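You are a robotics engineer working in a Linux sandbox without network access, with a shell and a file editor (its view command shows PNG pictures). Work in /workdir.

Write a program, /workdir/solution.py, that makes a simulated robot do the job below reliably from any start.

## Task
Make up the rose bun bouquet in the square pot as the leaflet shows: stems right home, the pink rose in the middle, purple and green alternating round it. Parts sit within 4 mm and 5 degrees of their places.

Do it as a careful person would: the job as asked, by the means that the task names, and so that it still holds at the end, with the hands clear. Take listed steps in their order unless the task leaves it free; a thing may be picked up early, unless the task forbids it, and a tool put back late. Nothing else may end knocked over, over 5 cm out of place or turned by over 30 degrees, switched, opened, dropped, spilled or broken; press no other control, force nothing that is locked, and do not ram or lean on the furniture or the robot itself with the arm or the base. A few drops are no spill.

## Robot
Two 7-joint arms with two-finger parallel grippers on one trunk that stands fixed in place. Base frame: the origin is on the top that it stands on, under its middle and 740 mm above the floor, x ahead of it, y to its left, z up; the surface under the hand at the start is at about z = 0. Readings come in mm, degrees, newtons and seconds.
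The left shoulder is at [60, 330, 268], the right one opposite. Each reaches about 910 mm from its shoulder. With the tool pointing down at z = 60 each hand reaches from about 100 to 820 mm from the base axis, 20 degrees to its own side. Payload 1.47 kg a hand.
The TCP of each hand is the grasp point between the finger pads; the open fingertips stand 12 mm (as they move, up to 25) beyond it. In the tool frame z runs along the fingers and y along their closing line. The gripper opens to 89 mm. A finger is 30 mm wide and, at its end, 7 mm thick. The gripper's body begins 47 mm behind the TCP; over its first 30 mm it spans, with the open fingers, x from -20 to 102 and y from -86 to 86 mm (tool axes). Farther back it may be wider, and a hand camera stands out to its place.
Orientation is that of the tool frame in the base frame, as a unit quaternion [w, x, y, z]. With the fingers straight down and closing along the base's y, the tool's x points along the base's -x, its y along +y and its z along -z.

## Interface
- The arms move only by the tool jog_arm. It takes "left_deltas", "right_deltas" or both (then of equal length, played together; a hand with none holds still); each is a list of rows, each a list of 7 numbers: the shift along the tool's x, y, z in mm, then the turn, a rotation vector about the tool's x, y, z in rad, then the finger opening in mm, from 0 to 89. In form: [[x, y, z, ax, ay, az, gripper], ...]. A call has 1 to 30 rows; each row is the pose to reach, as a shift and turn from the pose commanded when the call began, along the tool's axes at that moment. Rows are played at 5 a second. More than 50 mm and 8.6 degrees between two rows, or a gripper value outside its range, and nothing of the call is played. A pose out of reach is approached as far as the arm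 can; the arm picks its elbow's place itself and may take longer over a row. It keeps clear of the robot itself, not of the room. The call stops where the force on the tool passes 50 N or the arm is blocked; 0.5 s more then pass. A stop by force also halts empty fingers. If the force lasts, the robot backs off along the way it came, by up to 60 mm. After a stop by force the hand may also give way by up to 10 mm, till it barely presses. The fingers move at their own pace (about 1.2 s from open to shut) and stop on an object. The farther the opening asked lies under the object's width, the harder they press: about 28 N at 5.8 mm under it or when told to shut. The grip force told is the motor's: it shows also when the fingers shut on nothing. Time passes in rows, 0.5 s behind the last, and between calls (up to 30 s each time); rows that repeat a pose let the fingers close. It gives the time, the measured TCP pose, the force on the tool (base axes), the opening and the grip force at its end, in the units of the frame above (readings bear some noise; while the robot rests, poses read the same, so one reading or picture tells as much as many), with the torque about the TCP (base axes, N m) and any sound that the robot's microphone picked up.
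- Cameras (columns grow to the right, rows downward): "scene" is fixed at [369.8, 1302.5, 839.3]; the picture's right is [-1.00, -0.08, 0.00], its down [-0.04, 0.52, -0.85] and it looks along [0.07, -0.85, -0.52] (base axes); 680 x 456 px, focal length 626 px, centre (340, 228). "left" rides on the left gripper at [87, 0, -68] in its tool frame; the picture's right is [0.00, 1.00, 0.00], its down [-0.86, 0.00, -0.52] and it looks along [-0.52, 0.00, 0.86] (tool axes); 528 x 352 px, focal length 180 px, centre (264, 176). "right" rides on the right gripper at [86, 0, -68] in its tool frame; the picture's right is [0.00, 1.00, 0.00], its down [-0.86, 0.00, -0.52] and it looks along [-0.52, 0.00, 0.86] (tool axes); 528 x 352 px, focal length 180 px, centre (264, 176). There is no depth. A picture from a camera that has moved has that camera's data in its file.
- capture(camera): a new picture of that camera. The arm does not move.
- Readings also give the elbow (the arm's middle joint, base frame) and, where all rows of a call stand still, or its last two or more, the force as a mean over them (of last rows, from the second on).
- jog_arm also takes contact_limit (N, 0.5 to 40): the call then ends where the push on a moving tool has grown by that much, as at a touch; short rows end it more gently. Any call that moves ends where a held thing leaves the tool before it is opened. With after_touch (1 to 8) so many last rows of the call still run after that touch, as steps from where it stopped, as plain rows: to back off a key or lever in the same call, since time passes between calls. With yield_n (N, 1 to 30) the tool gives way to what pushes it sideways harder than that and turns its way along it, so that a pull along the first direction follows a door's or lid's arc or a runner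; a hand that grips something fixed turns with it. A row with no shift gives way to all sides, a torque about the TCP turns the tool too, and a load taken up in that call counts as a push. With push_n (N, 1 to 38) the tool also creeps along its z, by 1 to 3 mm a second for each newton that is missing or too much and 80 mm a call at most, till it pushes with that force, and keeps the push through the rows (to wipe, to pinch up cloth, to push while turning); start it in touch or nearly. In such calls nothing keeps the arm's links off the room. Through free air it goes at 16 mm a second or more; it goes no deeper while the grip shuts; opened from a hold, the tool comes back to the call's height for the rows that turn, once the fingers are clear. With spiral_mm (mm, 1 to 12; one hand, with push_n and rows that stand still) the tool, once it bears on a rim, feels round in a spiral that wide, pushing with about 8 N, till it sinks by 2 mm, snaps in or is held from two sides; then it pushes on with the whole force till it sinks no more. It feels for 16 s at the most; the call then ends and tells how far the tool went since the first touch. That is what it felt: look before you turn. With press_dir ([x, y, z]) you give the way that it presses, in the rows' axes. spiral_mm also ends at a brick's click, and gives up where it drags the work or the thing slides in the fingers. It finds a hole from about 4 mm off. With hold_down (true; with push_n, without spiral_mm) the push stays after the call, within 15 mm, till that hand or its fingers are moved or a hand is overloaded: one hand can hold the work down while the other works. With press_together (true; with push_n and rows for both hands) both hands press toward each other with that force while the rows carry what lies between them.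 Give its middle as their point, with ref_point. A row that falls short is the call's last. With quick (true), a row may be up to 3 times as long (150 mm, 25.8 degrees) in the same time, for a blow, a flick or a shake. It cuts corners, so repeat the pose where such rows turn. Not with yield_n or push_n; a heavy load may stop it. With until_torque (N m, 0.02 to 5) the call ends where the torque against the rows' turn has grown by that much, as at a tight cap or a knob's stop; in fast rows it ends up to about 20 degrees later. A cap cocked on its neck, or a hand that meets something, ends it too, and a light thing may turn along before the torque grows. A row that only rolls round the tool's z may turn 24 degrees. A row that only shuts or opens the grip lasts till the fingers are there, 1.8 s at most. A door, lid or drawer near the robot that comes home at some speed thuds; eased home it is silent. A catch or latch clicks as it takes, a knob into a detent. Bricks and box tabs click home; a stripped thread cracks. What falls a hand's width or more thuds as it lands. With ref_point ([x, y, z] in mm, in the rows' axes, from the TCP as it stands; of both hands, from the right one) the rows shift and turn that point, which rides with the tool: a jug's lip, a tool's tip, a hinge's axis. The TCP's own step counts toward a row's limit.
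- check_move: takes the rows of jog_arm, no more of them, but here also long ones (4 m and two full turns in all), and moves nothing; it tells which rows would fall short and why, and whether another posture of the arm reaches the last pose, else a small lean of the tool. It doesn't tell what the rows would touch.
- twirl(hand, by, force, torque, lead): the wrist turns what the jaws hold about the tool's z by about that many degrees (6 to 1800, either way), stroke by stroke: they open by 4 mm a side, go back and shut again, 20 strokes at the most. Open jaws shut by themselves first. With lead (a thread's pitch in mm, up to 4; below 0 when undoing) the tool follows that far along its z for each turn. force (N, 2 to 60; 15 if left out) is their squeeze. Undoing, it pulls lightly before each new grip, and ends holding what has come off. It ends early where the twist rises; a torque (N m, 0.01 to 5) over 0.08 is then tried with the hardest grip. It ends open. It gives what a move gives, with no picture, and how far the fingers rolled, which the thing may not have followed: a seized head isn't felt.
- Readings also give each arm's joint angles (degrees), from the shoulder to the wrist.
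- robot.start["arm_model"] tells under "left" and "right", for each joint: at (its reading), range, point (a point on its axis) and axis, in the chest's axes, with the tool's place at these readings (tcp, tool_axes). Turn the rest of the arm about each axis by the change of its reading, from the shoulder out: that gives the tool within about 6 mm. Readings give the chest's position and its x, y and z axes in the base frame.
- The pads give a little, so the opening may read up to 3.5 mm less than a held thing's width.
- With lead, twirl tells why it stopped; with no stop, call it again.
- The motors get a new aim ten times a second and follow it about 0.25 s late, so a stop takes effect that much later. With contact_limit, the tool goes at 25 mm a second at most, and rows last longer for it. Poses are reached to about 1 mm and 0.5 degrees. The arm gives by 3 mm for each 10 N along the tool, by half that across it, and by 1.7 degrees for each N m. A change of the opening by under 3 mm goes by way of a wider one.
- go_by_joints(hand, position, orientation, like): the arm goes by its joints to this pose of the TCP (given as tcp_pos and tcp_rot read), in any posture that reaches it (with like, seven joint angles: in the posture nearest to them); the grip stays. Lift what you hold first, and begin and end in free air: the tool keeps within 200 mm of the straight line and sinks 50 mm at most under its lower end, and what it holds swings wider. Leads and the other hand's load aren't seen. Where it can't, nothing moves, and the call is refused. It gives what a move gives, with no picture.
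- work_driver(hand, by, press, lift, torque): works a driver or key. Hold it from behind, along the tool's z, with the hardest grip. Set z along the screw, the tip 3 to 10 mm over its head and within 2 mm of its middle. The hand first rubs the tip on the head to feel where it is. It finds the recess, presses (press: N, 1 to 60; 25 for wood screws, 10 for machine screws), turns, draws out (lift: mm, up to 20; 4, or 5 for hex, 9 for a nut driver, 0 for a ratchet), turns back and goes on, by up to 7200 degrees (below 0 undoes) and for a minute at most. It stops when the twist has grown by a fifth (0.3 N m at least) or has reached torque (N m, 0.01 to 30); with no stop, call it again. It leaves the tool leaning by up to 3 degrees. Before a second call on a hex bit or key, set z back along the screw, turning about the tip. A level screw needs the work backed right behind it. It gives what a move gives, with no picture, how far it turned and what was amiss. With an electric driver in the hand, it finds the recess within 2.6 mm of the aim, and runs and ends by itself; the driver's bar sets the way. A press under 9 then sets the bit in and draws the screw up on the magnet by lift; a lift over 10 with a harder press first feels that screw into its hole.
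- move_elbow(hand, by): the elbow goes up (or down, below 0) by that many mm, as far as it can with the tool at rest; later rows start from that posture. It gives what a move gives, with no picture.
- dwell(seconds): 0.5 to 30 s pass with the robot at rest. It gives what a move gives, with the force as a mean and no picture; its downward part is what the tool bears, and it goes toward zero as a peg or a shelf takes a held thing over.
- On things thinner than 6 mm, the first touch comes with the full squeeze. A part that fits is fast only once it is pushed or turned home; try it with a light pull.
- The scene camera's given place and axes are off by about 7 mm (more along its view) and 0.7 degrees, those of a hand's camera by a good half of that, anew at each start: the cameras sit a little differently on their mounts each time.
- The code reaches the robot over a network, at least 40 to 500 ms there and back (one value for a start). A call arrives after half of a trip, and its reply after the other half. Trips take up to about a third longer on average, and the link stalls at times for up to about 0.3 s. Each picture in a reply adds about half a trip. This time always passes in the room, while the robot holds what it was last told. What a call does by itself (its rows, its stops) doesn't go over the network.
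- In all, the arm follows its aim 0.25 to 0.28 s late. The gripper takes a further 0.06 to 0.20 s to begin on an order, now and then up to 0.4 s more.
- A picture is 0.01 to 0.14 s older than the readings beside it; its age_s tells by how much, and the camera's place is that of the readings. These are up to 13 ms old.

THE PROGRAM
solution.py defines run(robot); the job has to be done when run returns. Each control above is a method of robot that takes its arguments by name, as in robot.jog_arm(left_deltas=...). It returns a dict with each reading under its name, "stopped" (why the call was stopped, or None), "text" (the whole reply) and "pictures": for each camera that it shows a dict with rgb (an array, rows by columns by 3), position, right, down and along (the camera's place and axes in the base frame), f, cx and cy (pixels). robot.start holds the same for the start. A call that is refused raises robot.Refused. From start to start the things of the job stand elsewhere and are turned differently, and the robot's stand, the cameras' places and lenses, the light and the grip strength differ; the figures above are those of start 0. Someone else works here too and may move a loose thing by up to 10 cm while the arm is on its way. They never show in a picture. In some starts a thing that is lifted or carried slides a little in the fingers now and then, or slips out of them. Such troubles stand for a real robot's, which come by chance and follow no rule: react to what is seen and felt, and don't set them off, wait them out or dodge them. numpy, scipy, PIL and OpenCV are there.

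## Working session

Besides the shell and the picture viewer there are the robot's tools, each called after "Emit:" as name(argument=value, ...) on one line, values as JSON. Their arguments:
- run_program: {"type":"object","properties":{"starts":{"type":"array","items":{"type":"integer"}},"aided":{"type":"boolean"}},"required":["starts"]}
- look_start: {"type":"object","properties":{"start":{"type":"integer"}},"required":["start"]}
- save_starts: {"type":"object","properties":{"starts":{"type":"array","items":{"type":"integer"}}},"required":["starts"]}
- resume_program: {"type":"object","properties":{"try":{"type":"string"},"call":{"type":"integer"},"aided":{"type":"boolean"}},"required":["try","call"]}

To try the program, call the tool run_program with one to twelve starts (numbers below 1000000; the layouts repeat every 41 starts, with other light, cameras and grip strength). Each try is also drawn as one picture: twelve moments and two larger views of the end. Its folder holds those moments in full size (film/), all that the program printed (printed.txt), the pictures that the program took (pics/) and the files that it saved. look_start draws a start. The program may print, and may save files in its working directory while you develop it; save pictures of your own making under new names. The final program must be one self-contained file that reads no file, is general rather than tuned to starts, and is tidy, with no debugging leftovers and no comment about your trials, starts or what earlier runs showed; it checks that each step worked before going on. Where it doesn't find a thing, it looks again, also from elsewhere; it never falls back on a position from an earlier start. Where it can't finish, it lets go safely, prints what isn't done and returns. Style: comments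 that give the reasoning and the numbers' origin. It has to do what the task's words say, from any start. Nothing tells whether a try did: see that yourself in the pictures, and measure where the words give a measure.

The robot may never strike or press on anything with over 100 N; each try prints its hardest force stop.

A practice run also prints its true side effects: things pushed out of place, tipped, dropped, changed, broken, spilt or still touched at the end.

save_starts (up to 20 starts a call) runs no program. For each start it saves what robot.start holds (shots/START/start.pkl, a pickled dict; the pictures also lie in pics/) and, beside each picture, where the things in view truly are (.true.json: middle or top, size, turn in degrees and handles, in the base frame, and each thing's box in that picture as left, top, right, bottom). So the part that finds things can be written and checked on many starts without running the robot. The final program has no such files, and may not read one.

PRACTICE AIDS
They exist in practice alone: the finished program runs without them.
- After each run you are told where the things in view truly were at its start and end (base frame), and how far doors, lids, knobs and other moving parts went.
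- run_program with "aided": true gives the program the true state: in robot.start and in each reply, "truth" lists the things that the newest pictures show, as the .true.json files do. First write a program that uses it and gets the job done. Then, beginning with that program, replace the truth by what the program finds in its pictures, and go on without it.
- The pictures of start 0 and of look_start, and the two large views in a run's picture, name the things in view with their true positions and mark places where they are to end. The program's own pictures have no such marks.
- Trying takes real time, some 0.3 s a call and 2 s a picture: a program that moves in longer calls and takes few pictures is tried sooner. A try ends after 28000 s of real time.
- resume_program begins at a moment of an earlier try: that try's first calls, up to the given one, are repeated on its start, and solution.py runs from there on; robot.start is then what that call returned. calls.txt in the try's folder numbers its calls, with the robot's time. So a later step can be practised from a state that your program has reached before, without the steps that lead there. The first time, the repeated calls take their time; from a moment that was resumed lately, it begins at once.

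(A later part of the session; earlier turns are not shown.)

```bash
cd /workdir; ls; wc -l src/*; cat build.sh; cat src/a_head.py src/b_solids.py src/c_parts.py
```

```text
build.sh
caltest.py
crop.py
dev.py
devbase.py
dump.py
ed.py
explib.py
fake.py
final.py
hfit.py
hfit2.py
hfit3.py
inhand.py
lay.py
lib.py
mont.py
mount26.pkl
off.py
ortho.py
pics
pics.py
replay.py
roseshape.py
rp.py
runs
shots
solution.py
src
start0
state.py
surveys.py
svtest.py
t1.py
t2.py
t3.py
t4.py
t5.py
t6.py
t7.py
t8.py
v
x1.py
x2.py
x3.py
x4.py
x5.py
x6.py
   119 src/a_head.py
    93 src/b_solids.py
   182 src/c_parts.py
   154 src/d_arm.py
   302 src/e_view.py
   242 src/f_find.py
   209 src/g_stock.py
   223 src/h_hand.py
   197 src/j_room.py
   138 src/k_plan.py
   325 src/m_job.py
  2184 total
#!/bin/bash
# build.sh [experiment file]
cd /workdir; cat src/[a-z]_*.py > lib.py
if [ -n "$1" ]; then cat lib.py "$@" > solution.py; else cp lib.py solution.py; fi
"""Make up the rose bun bouquet: holder into the pot, four stems, four roses, the pink rose.

Lengths are in mm, angles in radians, places in the base frame unless a comment says otherwise.
"""
from collections import namedtuple
from contextlib import suppress
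from itertools import islice, product

import cv2
import numpy as np
from scipy import ndimage
from scipy.optimize import least_squares
from scipy.sparse.csgraph import connected_components, dijkstra
from scipy.spatial import cKDTree
from scipy.spatial.transform import Rotation

HANDS = ("left", "right")
UP = np.array([0.0, 0.0, 1.0])
DEG = np.pi / 180


class Trouble(Exception):
    """A step did not work out, and things may no longer be where they were: look round anew."""


class Hitch(Trouble):
    """A step did not work out, but all is still where it is thought to be: try it another way."""


# ------------------------------------------------------------------ geometry

def unit(v):
    v = np.asarray(v, float)
    return v / np.maximum(np.linalg.norm(v, axis=-1, keepdims=True), 1e-9)


def dist(a, b):
    return np.linalg.norm(np.asarray(a) - b, axis=-1)


def angle_between(a, b):
    return np.arccos(np.clip((unit(a) * unit(b)).sum(-1), -1, 1))


def heading(angle):
    angle = np.asarray(angle, float)
    return np.stack([np.cos(angle), np.sin(angle), 0 * angle], -1)


def turn(vector):
    """Rotation matrix (or a stack of them) from a rotation vector."""
    return Rotation.from_rotvec(vector).as_matrix()


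def turn_of(R):
    return Rotation.from_matrix(R).as_rotvec()


def frame(z, x_hint=None):
    """Axes with the given z, and x as near to the hint as may be."""
    z = unit(z)
    if x_hint is None:
        x_hint = np.where(np.abs(z[..., 2:]) > 0.9, [1.0, 0, 0], UP)
    x = unit(x_hint - z * (z * x_hint).sum(-1, keepdims=True))
    z = np.broadcast_to(z, x.shape)
    return np.stack([x, np.cross(z, x), z], -1)


def pose(p=(0, 0, 0), R=np.eye(3)):
    """4 x 4 pose (or a stack of them)."""
    p, R = np.asarray(p, float), np.asarray(R, float)
    T = np.zeros(np.broadcast_shapes(p.shape[:-1], R.shape[:-2]) + (4, 4))
    T[..., :3, :3], T[..., :3, 3], T[..., 3, 3] = R, p, 1
    return T


def inverse(T):
    R = np.swapaxes(T[..., :3, :3], -1, -2)
    return pose(-(R @ T[..., :3, 3:])[..., 0], R)


def carry(T, points):
    """Points given in the frame T, in the frame that T is given in."""
    points = np.asarray(points, float)
    if points.ndim == 1:
        return T[..., :3, :3] @ points + T[..., :3, 3]
    return points @ np.swapaxes(T[..., :3, :3], -1, -2) + T[..., None, :3, 3]


def shifted(T, by):
    return pose(T[..., :3, 3] + by, T[..., :3, :3])


def ring(radius, z, n=48):
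    return heading(np.arange(n) * 2 * np.pi / n) * radius + z * UP


def lathe(*profile):
    """Points on a convex body of revolution, from (z, radius) pairs."""
    return np.vstack([ring(r, z, 48 if r > 6 else 16) for z, r in profile])


def square(half_x, half_y, z, corner=0.0):
    """Points round a rectangle with rounded corners."""
    arc = heading(np.linspace(0, np.pi / 2, 5))[:, :2] * corner + [half_x - corner, half_y - corner]
    xy = np.vstack([arc * s for s in ((1, 1), (-1, 1), (-1, -1), (1, -1))])
    return np.c_[xy, np.full(len(xy), z)]


def chain(a, b, n, radius):
    """n balls (x, y, z, radius) from a to b."""
    return np.c_[np.linspace(a, b, n), np.full(n, radius)]


def carry_balls(T, balls):
    centres = carry(T, balls[:, :3])
    return np.concatenate([centres, np.broadcast_to(balls[:, 3:], centres.shape[:-1] + (1,))], -1)


# ------------------------------------------------------------------ obstacles
# The robot and what it holds are sets of balls; an obstacle tells its distance from points.

FAR = 40.0  # clearances beyond this are all as good as each other


class Box:
    def __init__(self, T, half):
        self.T, self.half = T, np.asarray(half, float)
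        reach = np.abs(T[:3, :3]) @ self.half
        self.low, self.high = T[:3, 3] - reach, T[:3, 3] + reach

    def excess(self, local):
        return np.abs(local) - self.half

    def distance(self, points):
        d = self.excess((points - self.T[:3, 3]) @ self.T[:3, :3])
        return np.linalg.norm(np.maximum(d, 0), axis=1) + np.minimum(d.max(1), 0)


class Cylinder(Box):
    """Round the z axis of T, from z0 to z1."""

    def __init__(self, T, z0, z1, radius):
        super().__init__(T @ pose(UP * (z0 + z1) / 2), (radius, radius, (z1 - z0) / 2))

    def excess(self, local):
        return np.c_[np.hypot(local[:, 0], local[:, 1]), np.abs(local[:, 2])] - self.half[1:]


class Convex:
    """What lies behind all the planes (normal, offset); one plane makes a half space."""

    def __init__(self, normals, offsets, corners=None):
        self.normals, self.offsets = np.array(normals, float), np.array(offsets, float)
        self.low = np.full(3, -1e5) if corners is None else corners.min(0)
        self.high = np.full(3, 1e5) if corners is None else corners.max(0)

    def distance(self, points):
        return (points @ self.normals.T - self.offsets).max(1)


class Balls:
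    def __init__(self, balls):
        self.centres, self.radii = balls[:, :3], balls[:, 3]
        self.low = (self.centres - balls[:, 3:]).min(0)
        self.high = (self.centres + balls[:, 3:]).max(0)
        self.tree = cKDTree(self.centres) if np.ptp(self.radii) == 0 else None

    def distance(self, points):
        if self.tree is not None:
            return self.tree.query(points)[0] - self.radii[0]
        squares = ((points ** 2).sum(1)[:, None] - 2 * points @ self.centres.T
                   + (self.centres ** 2).sum(1))
        return (np.sqrt(np.maximum(squares, 0)) - self.radii).min(1)


class Blanket(Convex):
    """Everything under a height, but for a well round each arm's foot."""

    def __init__(self, height, feet):
        super().__init__([UP], [height])
        self.feet = feet

    def distance(self, points):
        well = 240 - dist(points[:, None, :2], self.feet[:, :2]).min(1)
        return np.maximum(super().distance(points), np.minimum(well, points[:, 2] - 170))


def rod(a, b, radius):
    a = np.array(a, float)
    return Cylinder(pose(a, frame(b - a)), 0, dist(a, b), radius)


def clearance(balls, solids, far=FAR):
    """Least distance of each set of balls (n, m, 4) from the solids, but no more than far."""
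    least = np.full(balls.shape[:2], float(far))
    if balls.size:
        centres, radii = balls[..., :3], balls[..., 3]
        low = (centres - balls[..., 3:]).min(0) - far
        high = (centres + balls[..., 3:]).max(0) + far
        for solid in solids:
            near = np.flatnonzero(((low < solid.high) & (high > solid.low)).all(1))
            if len(near):
                d = solid.distance(centres[:, near].reshape(-1, 3)).reshape(len(balls), -1)
                least[:, near] = np.minimum(least[:, near], d - radii[:, near])
    return least.min(1, initial=far)


def gaps_at(points, solids, far=FAR):
    return clearance(np.c_[points, np.zeros(len(points))][:, None], solids, far)


# ------------------------------------------------------------------ the parts
# Sizes are measured by fitting outlines to calibrated pictures. Each part's frame has its origin
# in the middle of its lower end and z along its axis.

QUARTERS = pose(R=turn(np.outer(np.radians([0, 90, 180, 270]), UP)))
POT_TOP, POT_FLOOR = 87.0, 46.0
RACK_HALF, BOARD_HALF, LEAFLET_HALF = (160, 35, 20), (115, 85, 4), (210, 96.5, 132.5)
RACK_PITCH, LEAFLET_LEAN = 83.5, 27 * DEG
STEM_LENGTH, HOLDER_TOP, CUP_DEPTH = 115.0, 162.5, 13.0

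# The sockets' mouths: they lean out toward the corners of the holder's plate.
SOCKET_TILT, SOCKET_DEPTH = 22.5 * DEG, 31.0
SOCKETS = (QUARTERS @ pose(R=turn(45 * DEG * UP)) @ pose([31.1, 0, 43.8], turn([0, SOCKET_TILT, 0])))
STEM_SEATS = SOCKETS @ pose(-SOCKET_DEPTH * UP)
IN_CUP, ON_TOP = pose((STEM_LENGTH - CUP_DEPTH) * UP), pose((HOLDER_TOP - CUP_DEPTH) * UP)
IN_POT = pose(POT_FLOOR * UP)

# A leaf's middle line and half width, as (radius, half width, z); one grows toward each side.
LEAF = np.array([(12, 1, 10), (21.5, 6, 47.8), (29.2, 10.7, 65.6), (41.7, 16.6, 85),
                 (53.1, 16.9, 92.8), (65.9, 10.9, 95.2), (76.5, 2, 92.2)])


def cup_shape(rim):
    return lathe((rim, 26.3), (rim - 13.3, 25), (rim - 22.7, 7))


def cup_bulk(rim):
    """Cylinders (z0, z1, radius) round a cup; the fingers measure it as 54.6 mm across."""
    return [(rim - 14, rim, 27.3), (rim - 19, rim, 20), (rim - 27, rim, 10)]


def cup_balls(rim):
    return np.vstack([np.c_[ring(21, rim - 6.5, 16), np.full(16, 7)], [(0, 0, rim - 12, 14)]])


def spins(step):
    return pose(R=turn(np.outer(np.radians(np.arange(0, 360, step)), UP)))


def finger_tip(width):
    """How far the tips stand beyond the TCP: the fingers swing on links 55 mm long."""
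    return np.sqrt(55 ** 2 - (width / 2 - 9) ** 2) - 30.0


# T: the tool's pose in the part's frame; exact: whether the camera then sees the part's lower end
# and what it goes into, as is needed to fit it. The other grasps only serve to lay a part out anew.
Grasp = namedtuple("Grasp", "T width cost exact")


def grasp(lean, height, past, width, cost, exact, spin=0.0):
    """A way to hold a part.

    The tool leans from the part's axis by so many degrees (above 0: with its camera toward the
    part's lower end), aims at the axis at that height, and its fingertips reach so far past it.
    """
    R = turn(spin * DEG * UP) @ turn([0, lean * DEG, 0]) @ np.diag([1.0, -1, -1])
    return Grasp(pose(height * UP + (past - finger_tip(width)) * R[:, 2], R), width, cost, exact)


class Part:
    """A loose thing. shape: convex pieces as cameras see it; bulk and balls: as arms avoid it.

    symmetry: the turns that leave it the same; depth: how far it goes into what takes it up;
    entry: how long its straight way there is; squeeze: how far under its width the fingers are sent;
    push: the force (N) that takes it home; spare: from how far over its place it will drop home;
    rests: the poses in which it can be laid down.
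    """
    roughness = 0.0  # mm by which the real outline strays from the shape's
    symmetry = spins(10)
    squeeze = 20.0  # the full grip
    push, spare = 6.0, 0.0
    rests = [pose()]

    def __init__(self, T, colour=None):
        self.T, self.colour = T, colour or self.colour
        self.seat = None  # once it is fitted, its pose in the holder's frame
        self.checked = False  # whether it has been seen to sit there
        self.share = 1.0  # how much of its outline was seen when it was found

    def moved_to(self, T):
        return type(self)(T, self.colour)

    @property
    def centre(self):
        return carry(self.T, self.middle * UP)

    @property
    def tilt(self):
        return angle_between(self.T[:3, 2], UP)

    def pieces(self):
        return [carry(self.T, piece) for piece in self.shape]

    def solids(self):
        return [Cylinder(self.T, *sizes) for sizes in self.bulk]


class Pot(Part):
    name, colour, middle = "pot", "white", 50.0
    shape = [np.vstack([square(44.2, 44.2, 0, 7.5), square(50.1, 50.1, 86, 7.5)])]
    balls = np.array([(0, 0, 44, 44.0)])
    marks = np.vstack([ring(60, POT_TOP, 8), ring(50, 0, 4)])

    def solids(self):
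        return [Box(self.T @ pose(UP * POT_TOP / 2), (50, 50, POT_TOP / 2))]


class Stem(Part):
    name, colour, middle = "stem", "stem", 100.0
    shape = [cup_shape(STEM_LENGTH), lathe((92.3, 7), (83.7, 3.35)),
             lathe((0, 2), (3, 3.35), (90, 3.35))]
    bulk = cup_bulk(STEM_LENGTH) + [(0, 90, 3.3)]
    balls = np.vstack([cup_balls(STEM_LENGTH), chain(3 * UP, 87 * UP, 13, 3.3)])
    marks = np.vstack([ring(24, STEM_LENGTH, 5), np.outer([10, 40, 70], UP)])
    depth, entry, push = SOCKET_DEPTH, 110.0, 12.0
    # Loose, it lies on its tip and on the rim of its cup.
    rests = [pose([-57, 0, 2.8], turn([0, 77.7 * DEG, 0]))]
    # Across the cup where possible; by the rod when the cup is hemmed in or lies face down.
    grasps = ([grasp(lean, 108.5, 11, 53, abs(lean - 30) / 40, True) for lean in (0, 15, 25, 35, 45, 58)]
              + [grasp(lean, 108.5, 11, 53, 0.5, False) for lean in (78, 100, -60, -78, -100, -120)]
              + [grasp(lean, height, past, 7, cost, False) for lean in (62, 78, 98, -62, -78, -98)
                 for height, past, cost in ((55, 7, 1.5), (66, 4, 2), (30, 4, 2.5)) if height < 60 or abs(lean) > 70]
              + [grasp(lean, 50, 5, 7, 2, False) for lean in (-115, -135, -150)])


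class Holder(Part):
    name, colour, middle = "holder", "stem", 95.0
    leaves = [carry(T, np.vstack([LEAF[i:i + 2], LEAF[i:i + 2] * [1, -1, 1]]))
              for T in QUARTERS for i in range(len(LEAF) - 1)]
    shape = [cup_shape(HOLDER_TOP), lathe((12, 4.2), (142, 4.2)),
             np.vstack([square(41.8, 41.8, 2.2, 6), square(41.8, 41.8, 11.7, 6)])] + leaves
    bulk = cup_bulk(HOLDER_TOP) + [(0, 140, 4.2), (0, 47, 39)]
    leaf_points = np.vstack([carry(T, p * [1, side, 1]) for T in QUARTERS for side in (-0.85, 0, 0.85)
                             for p in (LEAF[1:], (LEAF[1:] + LEAF[:-1]) / 2)])
    leaf_balls = np.c_[leaf_points, np.full(len(leaf_points), 4)]
    balls = np.vstack([cup_balls(HOLDER_TOP), chain(25 * UP, 135 * UP, 8, 6), leaf_balls[::3]]
                      + [carry_balls(T, chain((36, -36, 6), (36, 24, 6), 6, 6)) for T in QUARTERS])
    marks = np.vstack([ring(24, HOLDER_TOP, 4), ring(66, 96, 4)])
    symmetry, depth, entry = QUARTERS, POT_TOP - POT_FLOOR, 80.0
    # The cup has twelve flats, one toward each leaf.
    grasps = [grasp(lean, HOLDER_TOP - 6.5, 11, 53, abs(lean) / 10, abs(lean) < 45, spin)
              for lean in (0, 20, -20, 40, 65) for spin in (0, 30, 60)]

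    def solids(self):
        return super().solids() + [Box(self.T @ pose(6 * UP), (42, 42, 6)),
                                   Balls(carry_balls(self.T, self.leaf_balls))]


class Rose(Part):
    middle, roughness = 19.0, 1.5
    shape = [lathe((0, 18.4), (6, 19.8), (17, 20.9), (26, 19.7), (37, 12.8), (41.3, 7.5))]
    bulk = [(0, 30, 23.5), (0, 41, 16)]
    balls = np.vstack([np.c_[ring(13, 8, 8), np.full(8, 8)], [(0, 0, 22, 22)]])
    marks = np.vstack([ring(18, 20, 5), 40 * UP])
    depth, entry = CUP_DEPTH, 70.0
    # Where the hand cannot stand it quite upright, it is let go on the edge of its base and rights itself.
    rests = [pose(), pose(5.7 * UP, turn([0, 18 * DEG, 0]))]
    # Fallen over, it lies on its side or on its upper petals, or stands on its head.
    tumbles = np.vstack([spins(15) @ pose(R=turn([0, tilt * DEG, 0])) for tilt in (75, 115)]
                        + [pose(R=turn([0, np.pi, 0]))[None]])
    squeeze = 4.5  # 11 to 18 N: enough for a bun, and gentle on it
    # It is widest 25 mm up and is lost if it slides down that far, so the fingertips reach as low as
    # the rim of its cup lets them. If it slides up instead, they meet that rim first.
    spare = 8.0
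    grasps = ([grasp(lean, 13.5 + abs(lean) / 6.5, 0, 46.8, abs(lean) / 12, True) for lean in (0, 14, -14, 26, -26)]
              + [grasp(lean, 24, 8, 46.8, 3, False) for lean in (42, -42, 58, -58, -72, -130)])

    @property
    def name(self):
        return self.colour + " rose"


def leaflet_solid(T, margin):
    """An A3 card that leans back on its foot; it faces the frame's -y."""
    half_x, half_y, top = np.multiply(LEAFLET_HALF, (1, 1, 2))
    face = np.array([0, -np.cos(LEAFLET_LEAN), np.sin(LEAFLET_LEAN)])
    normals = np.array([face, (1, 0, 0), (-1, 0, 0), (0, 1, 0), (0, -1, 0), UP]) @ T[:3, :3].T
    offsets = np.array([-half_y * face[1], half_x + 12, half_x + 12, half_y, half_y, top]) + margin
    box = Box(T @ pose(UP * top / 2), np.add(LEAFLET_HALF, margin + 12))
    return Convex(normals, offsets + normals @ T[:3, 3], np.array([box.low, box.high]))
```

```bash
cd /workdir; cat src/d_arm.py src/h_hand.py
```

```text
# ------------------------------------------------------------------ the robot's body
# Sizes come from the data sheet and from pictures of one arm taken by the other.

OPEN = 89.0
CAMERA = pose([86.5, 0, -67.5],
              Rotation.from_matrix(np.array([[0, 1, 0], [-0.856, 0, -0.517],
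                                             [-0.517, 0, 0.856]]).T).as_matrix())

# The mast between the arms: foot, plate, leaning pole, head.
MAST = [Cylinder(pose(), 0, 75, 55), Box(pose([-20, 0, 85]), (95, 34, 20)),
        rod([-5, 0, 100], [-150, 0, 720], 24), Box(pose([-110, 0, 820]), (130, 90, 130))]
MAST_BALLS = np.vstack([chain([0, 0, 35], [0, 0, 60], 2, 55), chain([50, 0, 88], [-90, 0, 88], 5, 32),
                        chain([-5, 0, 100], [-150, 0, 720], 20, 26)])

# Balls on the left arm's links 1 to 6 with all joints at zero, from its foot; the right arm is
# its mirror image.
LINK_BALLS = [
    [(0, -10, 268, 62)],
    [(0, -82, 268, 56), (0, -85, 330, 50), (0, -72, 392, 54), (0, -8, 405, 58)],
    [(3, 0, 470, 54), (30, 0, 525, 56), (52, -10, 561, 58)],
    [(52, 75, 561, 56), (20, 75, 615, 52), (-15, 62, 660, 54), (-25, 0, 675, 58)],
    [(-25, 0, 745, 52), (-25, 30, 800, 48), (-25, 62, 850, 44), (-25, 62, 904, 50)],
    [(-25, 0, 904, 52), (-65, 0, 893, 50), (-101, 0, 890, 52), (-101, 0, 945, 45)]]


def hand_balls(width):
    """The gripper at this opening, in its tool frame."""
    tip, inner = finger_tip(width), width / 2
    joint = np.array([inner + 10, tip - 46])
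    knee = np.array([np.interp(width, [0, 50, OPEN], [46, 67, 80]),
                     np.interp(width, [0, 50, OPEN], [-42, -52, -67])])
    side = [(x, inner + 3.6, tip - back, 3.8) for x in (-12, -4, 4, 12)
            for back in (3.5, 11, 19, 27, 35)]
    side += [(x, inner + 7, tip, 0) for x in (-15, 15)] + [(x, inner, tip, 0) for x in (-15, 15)]
    side += [(x, inner + 9, tip - back, 5.5) for x in (-4, 4) for back in (16, 26, 36)]
    side += [(x, *joint, 10) for x in (-7, 7)] + [(0, *knee, 11), (0, *(joint + knee) / 2, 11)]
    side += [(x, y, -63, 18) for x in (-7, 18) for y in (12, 37)]
    side += [(2, 23, -90, 34), (0, 18, -125, 39), (0, 42, -163, 13)]
    middle = [(0, 0, -165, 42), (-44, 0, -90, 22), (-44, 0, -110, 22),
              (94, 0, -82, 22), (70, 0, -101, 12), (50, 0, -114, 12)]
    return np.vstack([side, np.multiply(side, [1, -1, 1, 1]), middle])


class Arm:
    """Kinematics of one arm from the model in robot.start; all methods take stacks."""

    def __init__(self, start, hand):
        model, chest = start["arm_model"][hand], np.array(start["chest position"], float)
        self.low, self.high = np.radians(model["range"]).T
        self.points, self.axes = np.array(model["point"]) + chest, unit(model["axis"])
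        self.tool = pose(model["tcp"] + chest,
                         Rotation.from_matrix(np.transpose(model["tool_axes"])).as_matrix())
        # Restate the model with all joints at zero, where LINK_BALLS are given.
        links = self.links(-np.radians([model["at"]]))[0]
        self.points = np.array([carry(T, p) for T, p in zip(links, self.points)])
        self.axes = np.array([T[:3, :3] @ a for T, a in zip(links, self.axes)])
        self.tool = links[6] @ self.tool
        self.foot = self.points[0] * [1, 1, 0]
        self.link_balls = [np.multiply(b, [1, np.sign(self.foot[1]), 1, 1]) + np.r_[self.foot, 0]
                           for b in LINK_BALLS]
        self.column = [Cylinder(pose(self.foot), 0, 250, 52), Cylinder(pose(self.foot), 0, 22, 68),
                       Box(pose(self.foot + [-75, 0, 35]), (35, 35, 35))]
        self.column_balls = chain(self.foot + 20 * UP, self.foot + 230 * UP, 7, 52)
        # A table of elbow-up postures gives the numerical solver its first guesses.
        rng = np.random.default_rng(0)
        q = rng.uniform(self.low + 0.15, self.high - 0.15, (80000, 7))
        q[:, 1], q[:, 2] = rng.uniform(-1.3, 1.6, len(q)), rng.normal(0, 0.3, len(q))
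        T = np.concatenate([self.forward(batch) for batch in np.split(q, 40)])
        useful = (T[:, 2, 3] > -50) & (T[:, 2, 3] < 600) & (T[:, 2, 2] < 0.5)
        self.guesses, self.guess_tree = q[useful], cKDTree(self.key(T[useful]))

    @staticmethod
    def key(T):
        return np.c_[T[:, :3, 3] - 200 * T[:, :3, 2], 200 * T[:, :3, 2], 120 * T[:, :3, 0]]

    def links(self, q):
        """(n, 7, 4, 4): how each link has moved from the model's posture."""
        T, out = np.eye(4), []
        for i, (axis, point) in enumerate(zip(self.axes, self.points)):
            K = np.cross(np.eye(3), axis)
            s, c = np.sin(q[:, i, None, None]), np.cos(q[:, i, None, None])
            R = np.eye(3) + s * K + (1 - c) * (K @ K)
            T = T @ pose(point - R @ point, R)
            out.append(T)
        return np.stack(out, 1)

    def forward(self, q):
        return self.links(np.atleast_2d(q))[:, 6] @ self.tool

    def track(self, T, q, rounds=12):
        """Postures near q that reach the poses T, and which of them do."""
        q = np.array(q, float)
        live = np.arange(len(q))
        error = np.zeros(len(q))
        for k in range(rounds + 1):
            links = self.links(q[live])
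            now = links[:, 6] @ self.tool
            # 300 mm of shift weigh as much as a radian of turn.
            e = np.c_[(T[live, :3, 3] - now[:, :3, 3]) / 300,
                      turn_of(T[live, :3, :3] @ now[:, :3, :3].swapaxes(1, 2))]
            error[live] = np.linalg.norm(e, axis=1)
            go_on = error[live] > 5e-4
            if k == rounds or not go_on.any():
                break
            live, links, now, e = live[go_on], links[go_on], now[go_on], e[go_on]
            axes = (links[..., :3, :3] @ self.axes[..., None])[..., 0]
            points = (links[..., :3, :3] @ self.points[..., None])[..., 0] + links[..., :3, 3]
            Jt = np.concatenate([np.cross(axes, now[:, None, :3, 3] - points) / 300, axes], 2)
            # A joint near its limit is left to rest; the spare seventh joint takes over.
            ease = np.clip(self.margins(q[live]) / 0.3, 0.05, 1)[..., None]
            step = (ease * Jt @ np.linalg.solve(Jt.swapaxes(1, 2) @ (ease * Jt) + 0.001 * np.eye(6),
                                                e[..., None]))[..., 0]
            step *= np.minimum(1, 0.5 / np.abs(step).max(1))[:, None]
            q[live] = np.clip(q[live] + step, self.low + 0.07, self.high - 0.07)
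        return q, error < 2e-3

    def margins(self, q):
        return np.minimum(q - self.low, self.high - q)

    def postures(self, T, tries=3):
        """Postures that reach the poses T: (index of the pose, posture) for each one found."""
        index = np.repeat(np.arange(len(T)), tries)
        if not len(T):
            return index, np.zeros((0, 7))
        nearest = self.guess_tree.query(self.key(T), tries)[1].ravel()
        q, ok = self.track(T[index], self.guesses[nearest], 18)
        return index[ok], q[ok]

    def in_reach(self, T):
        """A cheap test: the wrist's axis lies 247 mm behind the TCP, within 725 of the shoulder."""
        return dist(T[:, :3, 3] - 247 * T[:, :3, 2], self.points[0]) < 724

    def awkwardness(self, q):
        """Cost of a posture: turned back, elbow aside, a joint near its limit, arm stretched, wrist flipped."""
        tight = np.maximum(0.3 - self.margins(q), 0)
        return (5 * np.maximum(np.abs(q[:, 0]) - 1.6, 0) + 2 * np.maximum(np.abs(q[:, 2]) - 0.3, 0)
                + 8 * tight.sum(1)
                + 3 * np.maximum(0.9 - q[:, 3], 0) + 3 * np.clip(0.45 - q[:, 5], 0, 0.8))

    def balls(self, q):
        """(n, m, 4) balls of the links, from the shoulder out."""
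        links = self.links(np.atleast_2d(q))
        return np.concatenate([carry_balls(links[:, i], b)
                               for i, b in enumerate(self.link_balls)], 1)

    def own_clearance(self, links, hand):
        """Of the hand (balls) and the forearm from this arm's own column and upper arm."""
        hand = hand[:, hand[0, :, 3] > 9]
        outer = np.concatenate([links[:, 12:], hand], 1)
        gaps = (np.linalg.norm(hand[:, :, None, :3] - links[:, None, :8, :3], axis=3)
                - hand[:, :, None, 3] - links[:, None, :8, 3])
        return np.minimum(clearance(outer, self.column), gaps.min((1, 2)))


# ------------------------------------------------------------------ moving

class Hand:
    """One arm with its gripper and camera."""

    def __init__(self, robot, name, room):
        self.robot, self.name, self.room = robot, name, room
        self.arm = Arm(robot.start, name)
        self.camera = Camera(robot.start["pictures"][name], robot.start[name + "_tcp_pos"])
        self.other = None
        self.part = self.grasp = None  # what it holds, and how
        self.bias = np.eye(4)  # the pose that this part seems to have, in the frame of the one that it has
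        self.shunned = []  # postures that it failed to get to
        self.mishaps = []  # places where it failed to take a part
        self.trail = []  # postures that it has swung through
        self.read(robot.start)
        self.opening = min(self.width, OPEN)

    def read(self, reply):
        w, x, y, z = reply[self.name + "_tcp_rot"]
        self.T = pose(reply[self.name + "_tcp_pos"], Rotation.from_quat([x, y, z, w]).as_matrix())
        self.q = np.radians(reply[self.name + "_joint angles"])
        self.width = reply[self.name + "_width"]
        self.pressing = reply[self.name + "_finger_force"] > 3
        if self.part:
            self.part.T = self.T @ inverse(self.grasp.T)

    @property
    def load(self):
        """Balls of what it holds, in the tool frame."""
        return carry_balls(inverse(self.grasp.T), self.part.balls) if self.part else np.zeros((0, 4))

    def grips(self, grasp):
        """Whether the fingers bear on something as wide as that grasp takes."""
        return self.pressing and abs(self.width - grasp.width) < 3.5

    def look(self):
        picture = self.robot.capture(camera=self.name)["pictures"][self.name]
        body = [self.arm.balls(self.q)[0, :14], self.other.shape(self.other.q), MAST_BALLS,
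                self.arm.column_balls, self.other.arm.column_balls, carry_balls(self.T, self.load)]
        return View(picture, self.camera, self.width, np.vstack(body))

    def blank_view(self):
        """A view that tells what this camera can see past its own fingers and their load."""
        view = View(self.robot.start["pictures"][self.name], self.camera, self.width)
        view.body = carry_balls(view.tool, self.load)
        return view

    def balls(self):
        return np.vstack([hand_balls(self.width), self.load])

    def shape(self, q):
        """The larger balls of this arm and its hand in a posture."""
        hand = hand_balls(OPEN)
        hand = np.vstack([hand[hand[:, 3] > 6], [(0, y, -5, 22) for y in (-48, 48)]])
        return np.vstack([self.arm.balls(q)[0], carry_balls(self.arm.forward(q)[0], hand)])

    def body(self):
        """This arm as obstacles for the other."""
        return self.arm.column + [Balls(self.shape(self.q) + [0, 0, 0, 12])]

    def shoulder(self):
        """What of this arm cannot make way for the other."""
        return self.arm.column + [Cylinder(pose(self.arm.foot), 205, 450, 105)]

    def link_clearance(self, q, balls, solids):
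        """For postures q: how clear the links are of the solids, and the hand (balls) of its own arm."""
        links, hand = self.arm.balls(q), carry_balls(self.arm.forward(q), balls)
        return np.minimum(clearance(links, solids), self.arm.own_clearance(links, hand))

    def clearances(self, q, balls, solids):
        """For postures q: the clearance of the hand (balls), and that of the links."""
        return clearance(carry_balls(self.arm.forward(q), balls), solids), self.link_clearance(q, balls, solids)

    def obstacles(self, *but):
        return self.room.solids(self.part, *but) + self.other.body()

    def cost(self, q):
        """How little the arm likes postures: those that are awkward, far off, or have failed."""
        failed = sum(np.abs(q - bad).max(1) < 0.3 for bad in self.shunned)
        return self.arm.awkwardness(q) + 0.03 * np.abs(q - self.q).sum(1) + 6 * failed

    def jog(self, poses, opening=None, **options):
        """Play the poses as rows. Returns why the call was stopped, or None."""
        if opening is not None:
            self.opening = float(np.clip(opening, 0, OPEN))
        steps = inverse(self.T) @ np.array(poses)
        rows = np.c_[steps[:, :3, 3], turn_of(steps[:, :3, :3]), np.full(len(steps), self.opening)]
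        try:
            reply = self.robot.jog_arm(**{self.name + "_deltas": rows.tolist()}, **options)
        except self.robot.Refused as refusal:
            raise Trouble(f"a move of the {self.name} hand was refused: {refusal}")
        self.read(reply)
        return reply["stopped"]

    def line(self, goal, step=25.0, **options):
        """Go straight to the pose. Returns why the call was stopped, or None."""
        start = self.T
        shift, spin = goal[:3, 3] - start[:3, 3], turn_of(goal[:3, :3] @ start[:3, :3].T)
        n = int(np.clip(np.ceil(max(np.linalg.norm(shift) / step, np.linalg.norm(spin) / 0.1)), 1, 30))
        share = np.arange(1, n + 1)[:, None] / n
        return self.jog(pose(start[:3, 3] + share * shift, turn(share * spin) @ start[:3, :3]), **options)

    def reach(self, goal, step=25.0, **options):
        """Go straight to the pose, and make sure of being there."""
        stopped = self.line(goal, step, **options)
        miss = inverse(goal) @ self.T
        if stopped or np.linalg.norm(miss[:3, 3]) > 5 or np.linalg.norm(turn_of(miss[:3, :3])) > 2.5 * DEG:
            raise Trouble(f"the {self.name} hand fell short ({stopped or 'out of reach'})")

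    def grip(self, opening):
        """Move the fingers and wait for them."""
        self.jog([self.T] * 2, opening)

    def press(self, direction, force, **options):
        """Creep that way till the push has that force."""
        self.jog([self.T] * 10, push_n=force, press_dir=(direction @ self.T[:3, :3]).tolist(), **options)

    def route(self, goal, solids):
        """Postures that lead to the goal by straight moves of the joints, clear of the solids.

        A road map of random postures is searched, and only the legs that are wanted get checked.
        The way that the arm came by is on the map too, so it always finds out of a corner again.
        """
        balls = self.balls()
        ends = np.array([self.q, goal])
        tips = self.arm.forward(ends)[:, :3, 3]
        hand_room, link_room = self.clearances(ends, balls, solids)

        def free(q):
            # 25 mm all round, but no more than the ends have while the tool is near them.
            hand, links = self.clearances(q, balls, solids)
            away = dist(self.arm.forward(q)[:, None, :3, 3], tips)
            away += 60 * np.abs(q[:, None] - ends).max(2)
            return ((hand > np.minimum((hand_room - 1.5 + 0.12 * away).min(1), 25))
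                    & (links > np.minimum((link_room - 3 + 0.03 * away).min(1), 10)))

        weights = np.array([1.3, 1.3, 1, 1, 0.5, 0.5, 0.25])
        rng = np.random.default_rng(0)
        nodes, blocked, checked = ends, set(), set()
        for spread, lean in ((0, 0), (0.25, 0.12), (0.5, 0.25), (0.25, 0.8), (0.9, 0.45)):
            if spread:
                q = ends[0] + rng.uniform(-0.1, 1.1, (150, 1)).clip(0, 1) * (ends[1] - ends[0])
                q += spread * rng.normal(size=q.shape) * [1, 0.8, 0.5, 0.8, 1, 1, 1]
                q[:, 1] -= lean  # leaning back lifts the hand and draws it in
                q = np.vstack(self.trail[-12:] * (spread == 0.5) + [q])
                q = np.clip(q, self.arm.low + 0.12, self.arm.high - 0.12)
                nodes = np.vstack([nodes, q[free(q)][:70]])
            cost = dist(nodes[:, None] * weights, nodes * weights) + 0.15
            for i, j in blocked:
                cost[i, j] = 0
            for _ in range(150):
                before = dijkstra(cost, indices=1, return_predecessors=True)[1]
                if before[0] < 0:
                    break
                path = [0]
                while path[-1] != 1:
                    path.append(before[path[-1]])
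                for i, j in zip(path, path[1:]):
                    if (i, j) not in checked:
                        n = 3 + int(np.linalg.norm((nodes[i] - nodes[j]) * weights) / 0.03)
                        q = np.linspace(nodes[i], nodes[j], n)[1:-1]
                        if not (free(q[len(q) // 8::6]).all() and free(q).all()):
                            blocked |= {(i, j), (j, i)}
                            cost[i, j] = cost[j, i] = 0
                            break
                        checked.add((i, j))
                else:
                    return nodes[path[1:]]
        raise Hitch(f"no free way for the {self.name} arm")

    def legs(self, a, b):
        """Split a move of the joints till each leg keeps well within go_by_joints' bounds."""
        tips = self.arm.forward(np.linspace(a, b, 13))[:, :3, 3]
        if (dist(tips, np.linspace(tips[0], tips[-1], 13)).max() < 110
                and tips[:, 2].min() > min(tips[0, 2], tips[-1, 2]) - 30):
            return [b]
        return self.legs(a, (a + b) / 2) + self.legs((a + b) / 2, b)

    def go(self, goal):
        """Bring the arm into the posture by a free way."""
        if np.abs(goal - self.q).max() < 0.3 * DEG:
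            return
        try:
            for q in self.route(goal, self.obstacles()):
                for leg in self.legs(self.q, q):
                    self.swing(leg)
        except Hitch:
            self.shunned.append(goal)
            raise

    def swing(self, q, halvings=3):
        """One straight move of the joints; one that is refused as a whole often passes in parts."""
        T = self.arm.forward(q)[0]
        x, y, z, w = Rotation.from_matrix(T[:3, :3]).as_quat().tolist()
        try:
            reply = self.robot.go_by_joints(hand=self.name, position=T[:3, 3].tolist(),
                                            orientation=[w, x, y, z], like=np.degrees(q).tolist())
        except self.robot.Refused as refusal:
            if not halvings:
                raise Hitch(f"a move of the {self.name} arm was refused: {refusal}")
            self.swing((self.q + q) / 2, halvings - 1)
            return self.swing(q, halvings - 1)
        self.trail.append(self.q)
        self.read(reply)
        if reply["stopped"]:
            raise Trouble(f"the {self.name} arm was stopped: {reply['stopped']}")

    def go_to_best(self, q, cost):
        """Go to the cheapest of the postures that is clear and can be got to; tells which, or None."""
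        if not len(q):
            return None
        hand, links = self.clearances(q, self.balls(), self.obstacles())
        clear = np.flatnonzero((hand > 25) & (links > 15))
        for k in clear[np.argsort(cost[clear])][:4]:
            try:
                self.go(q[k])
                return k
            except Hitch:
                continue
        return None
```

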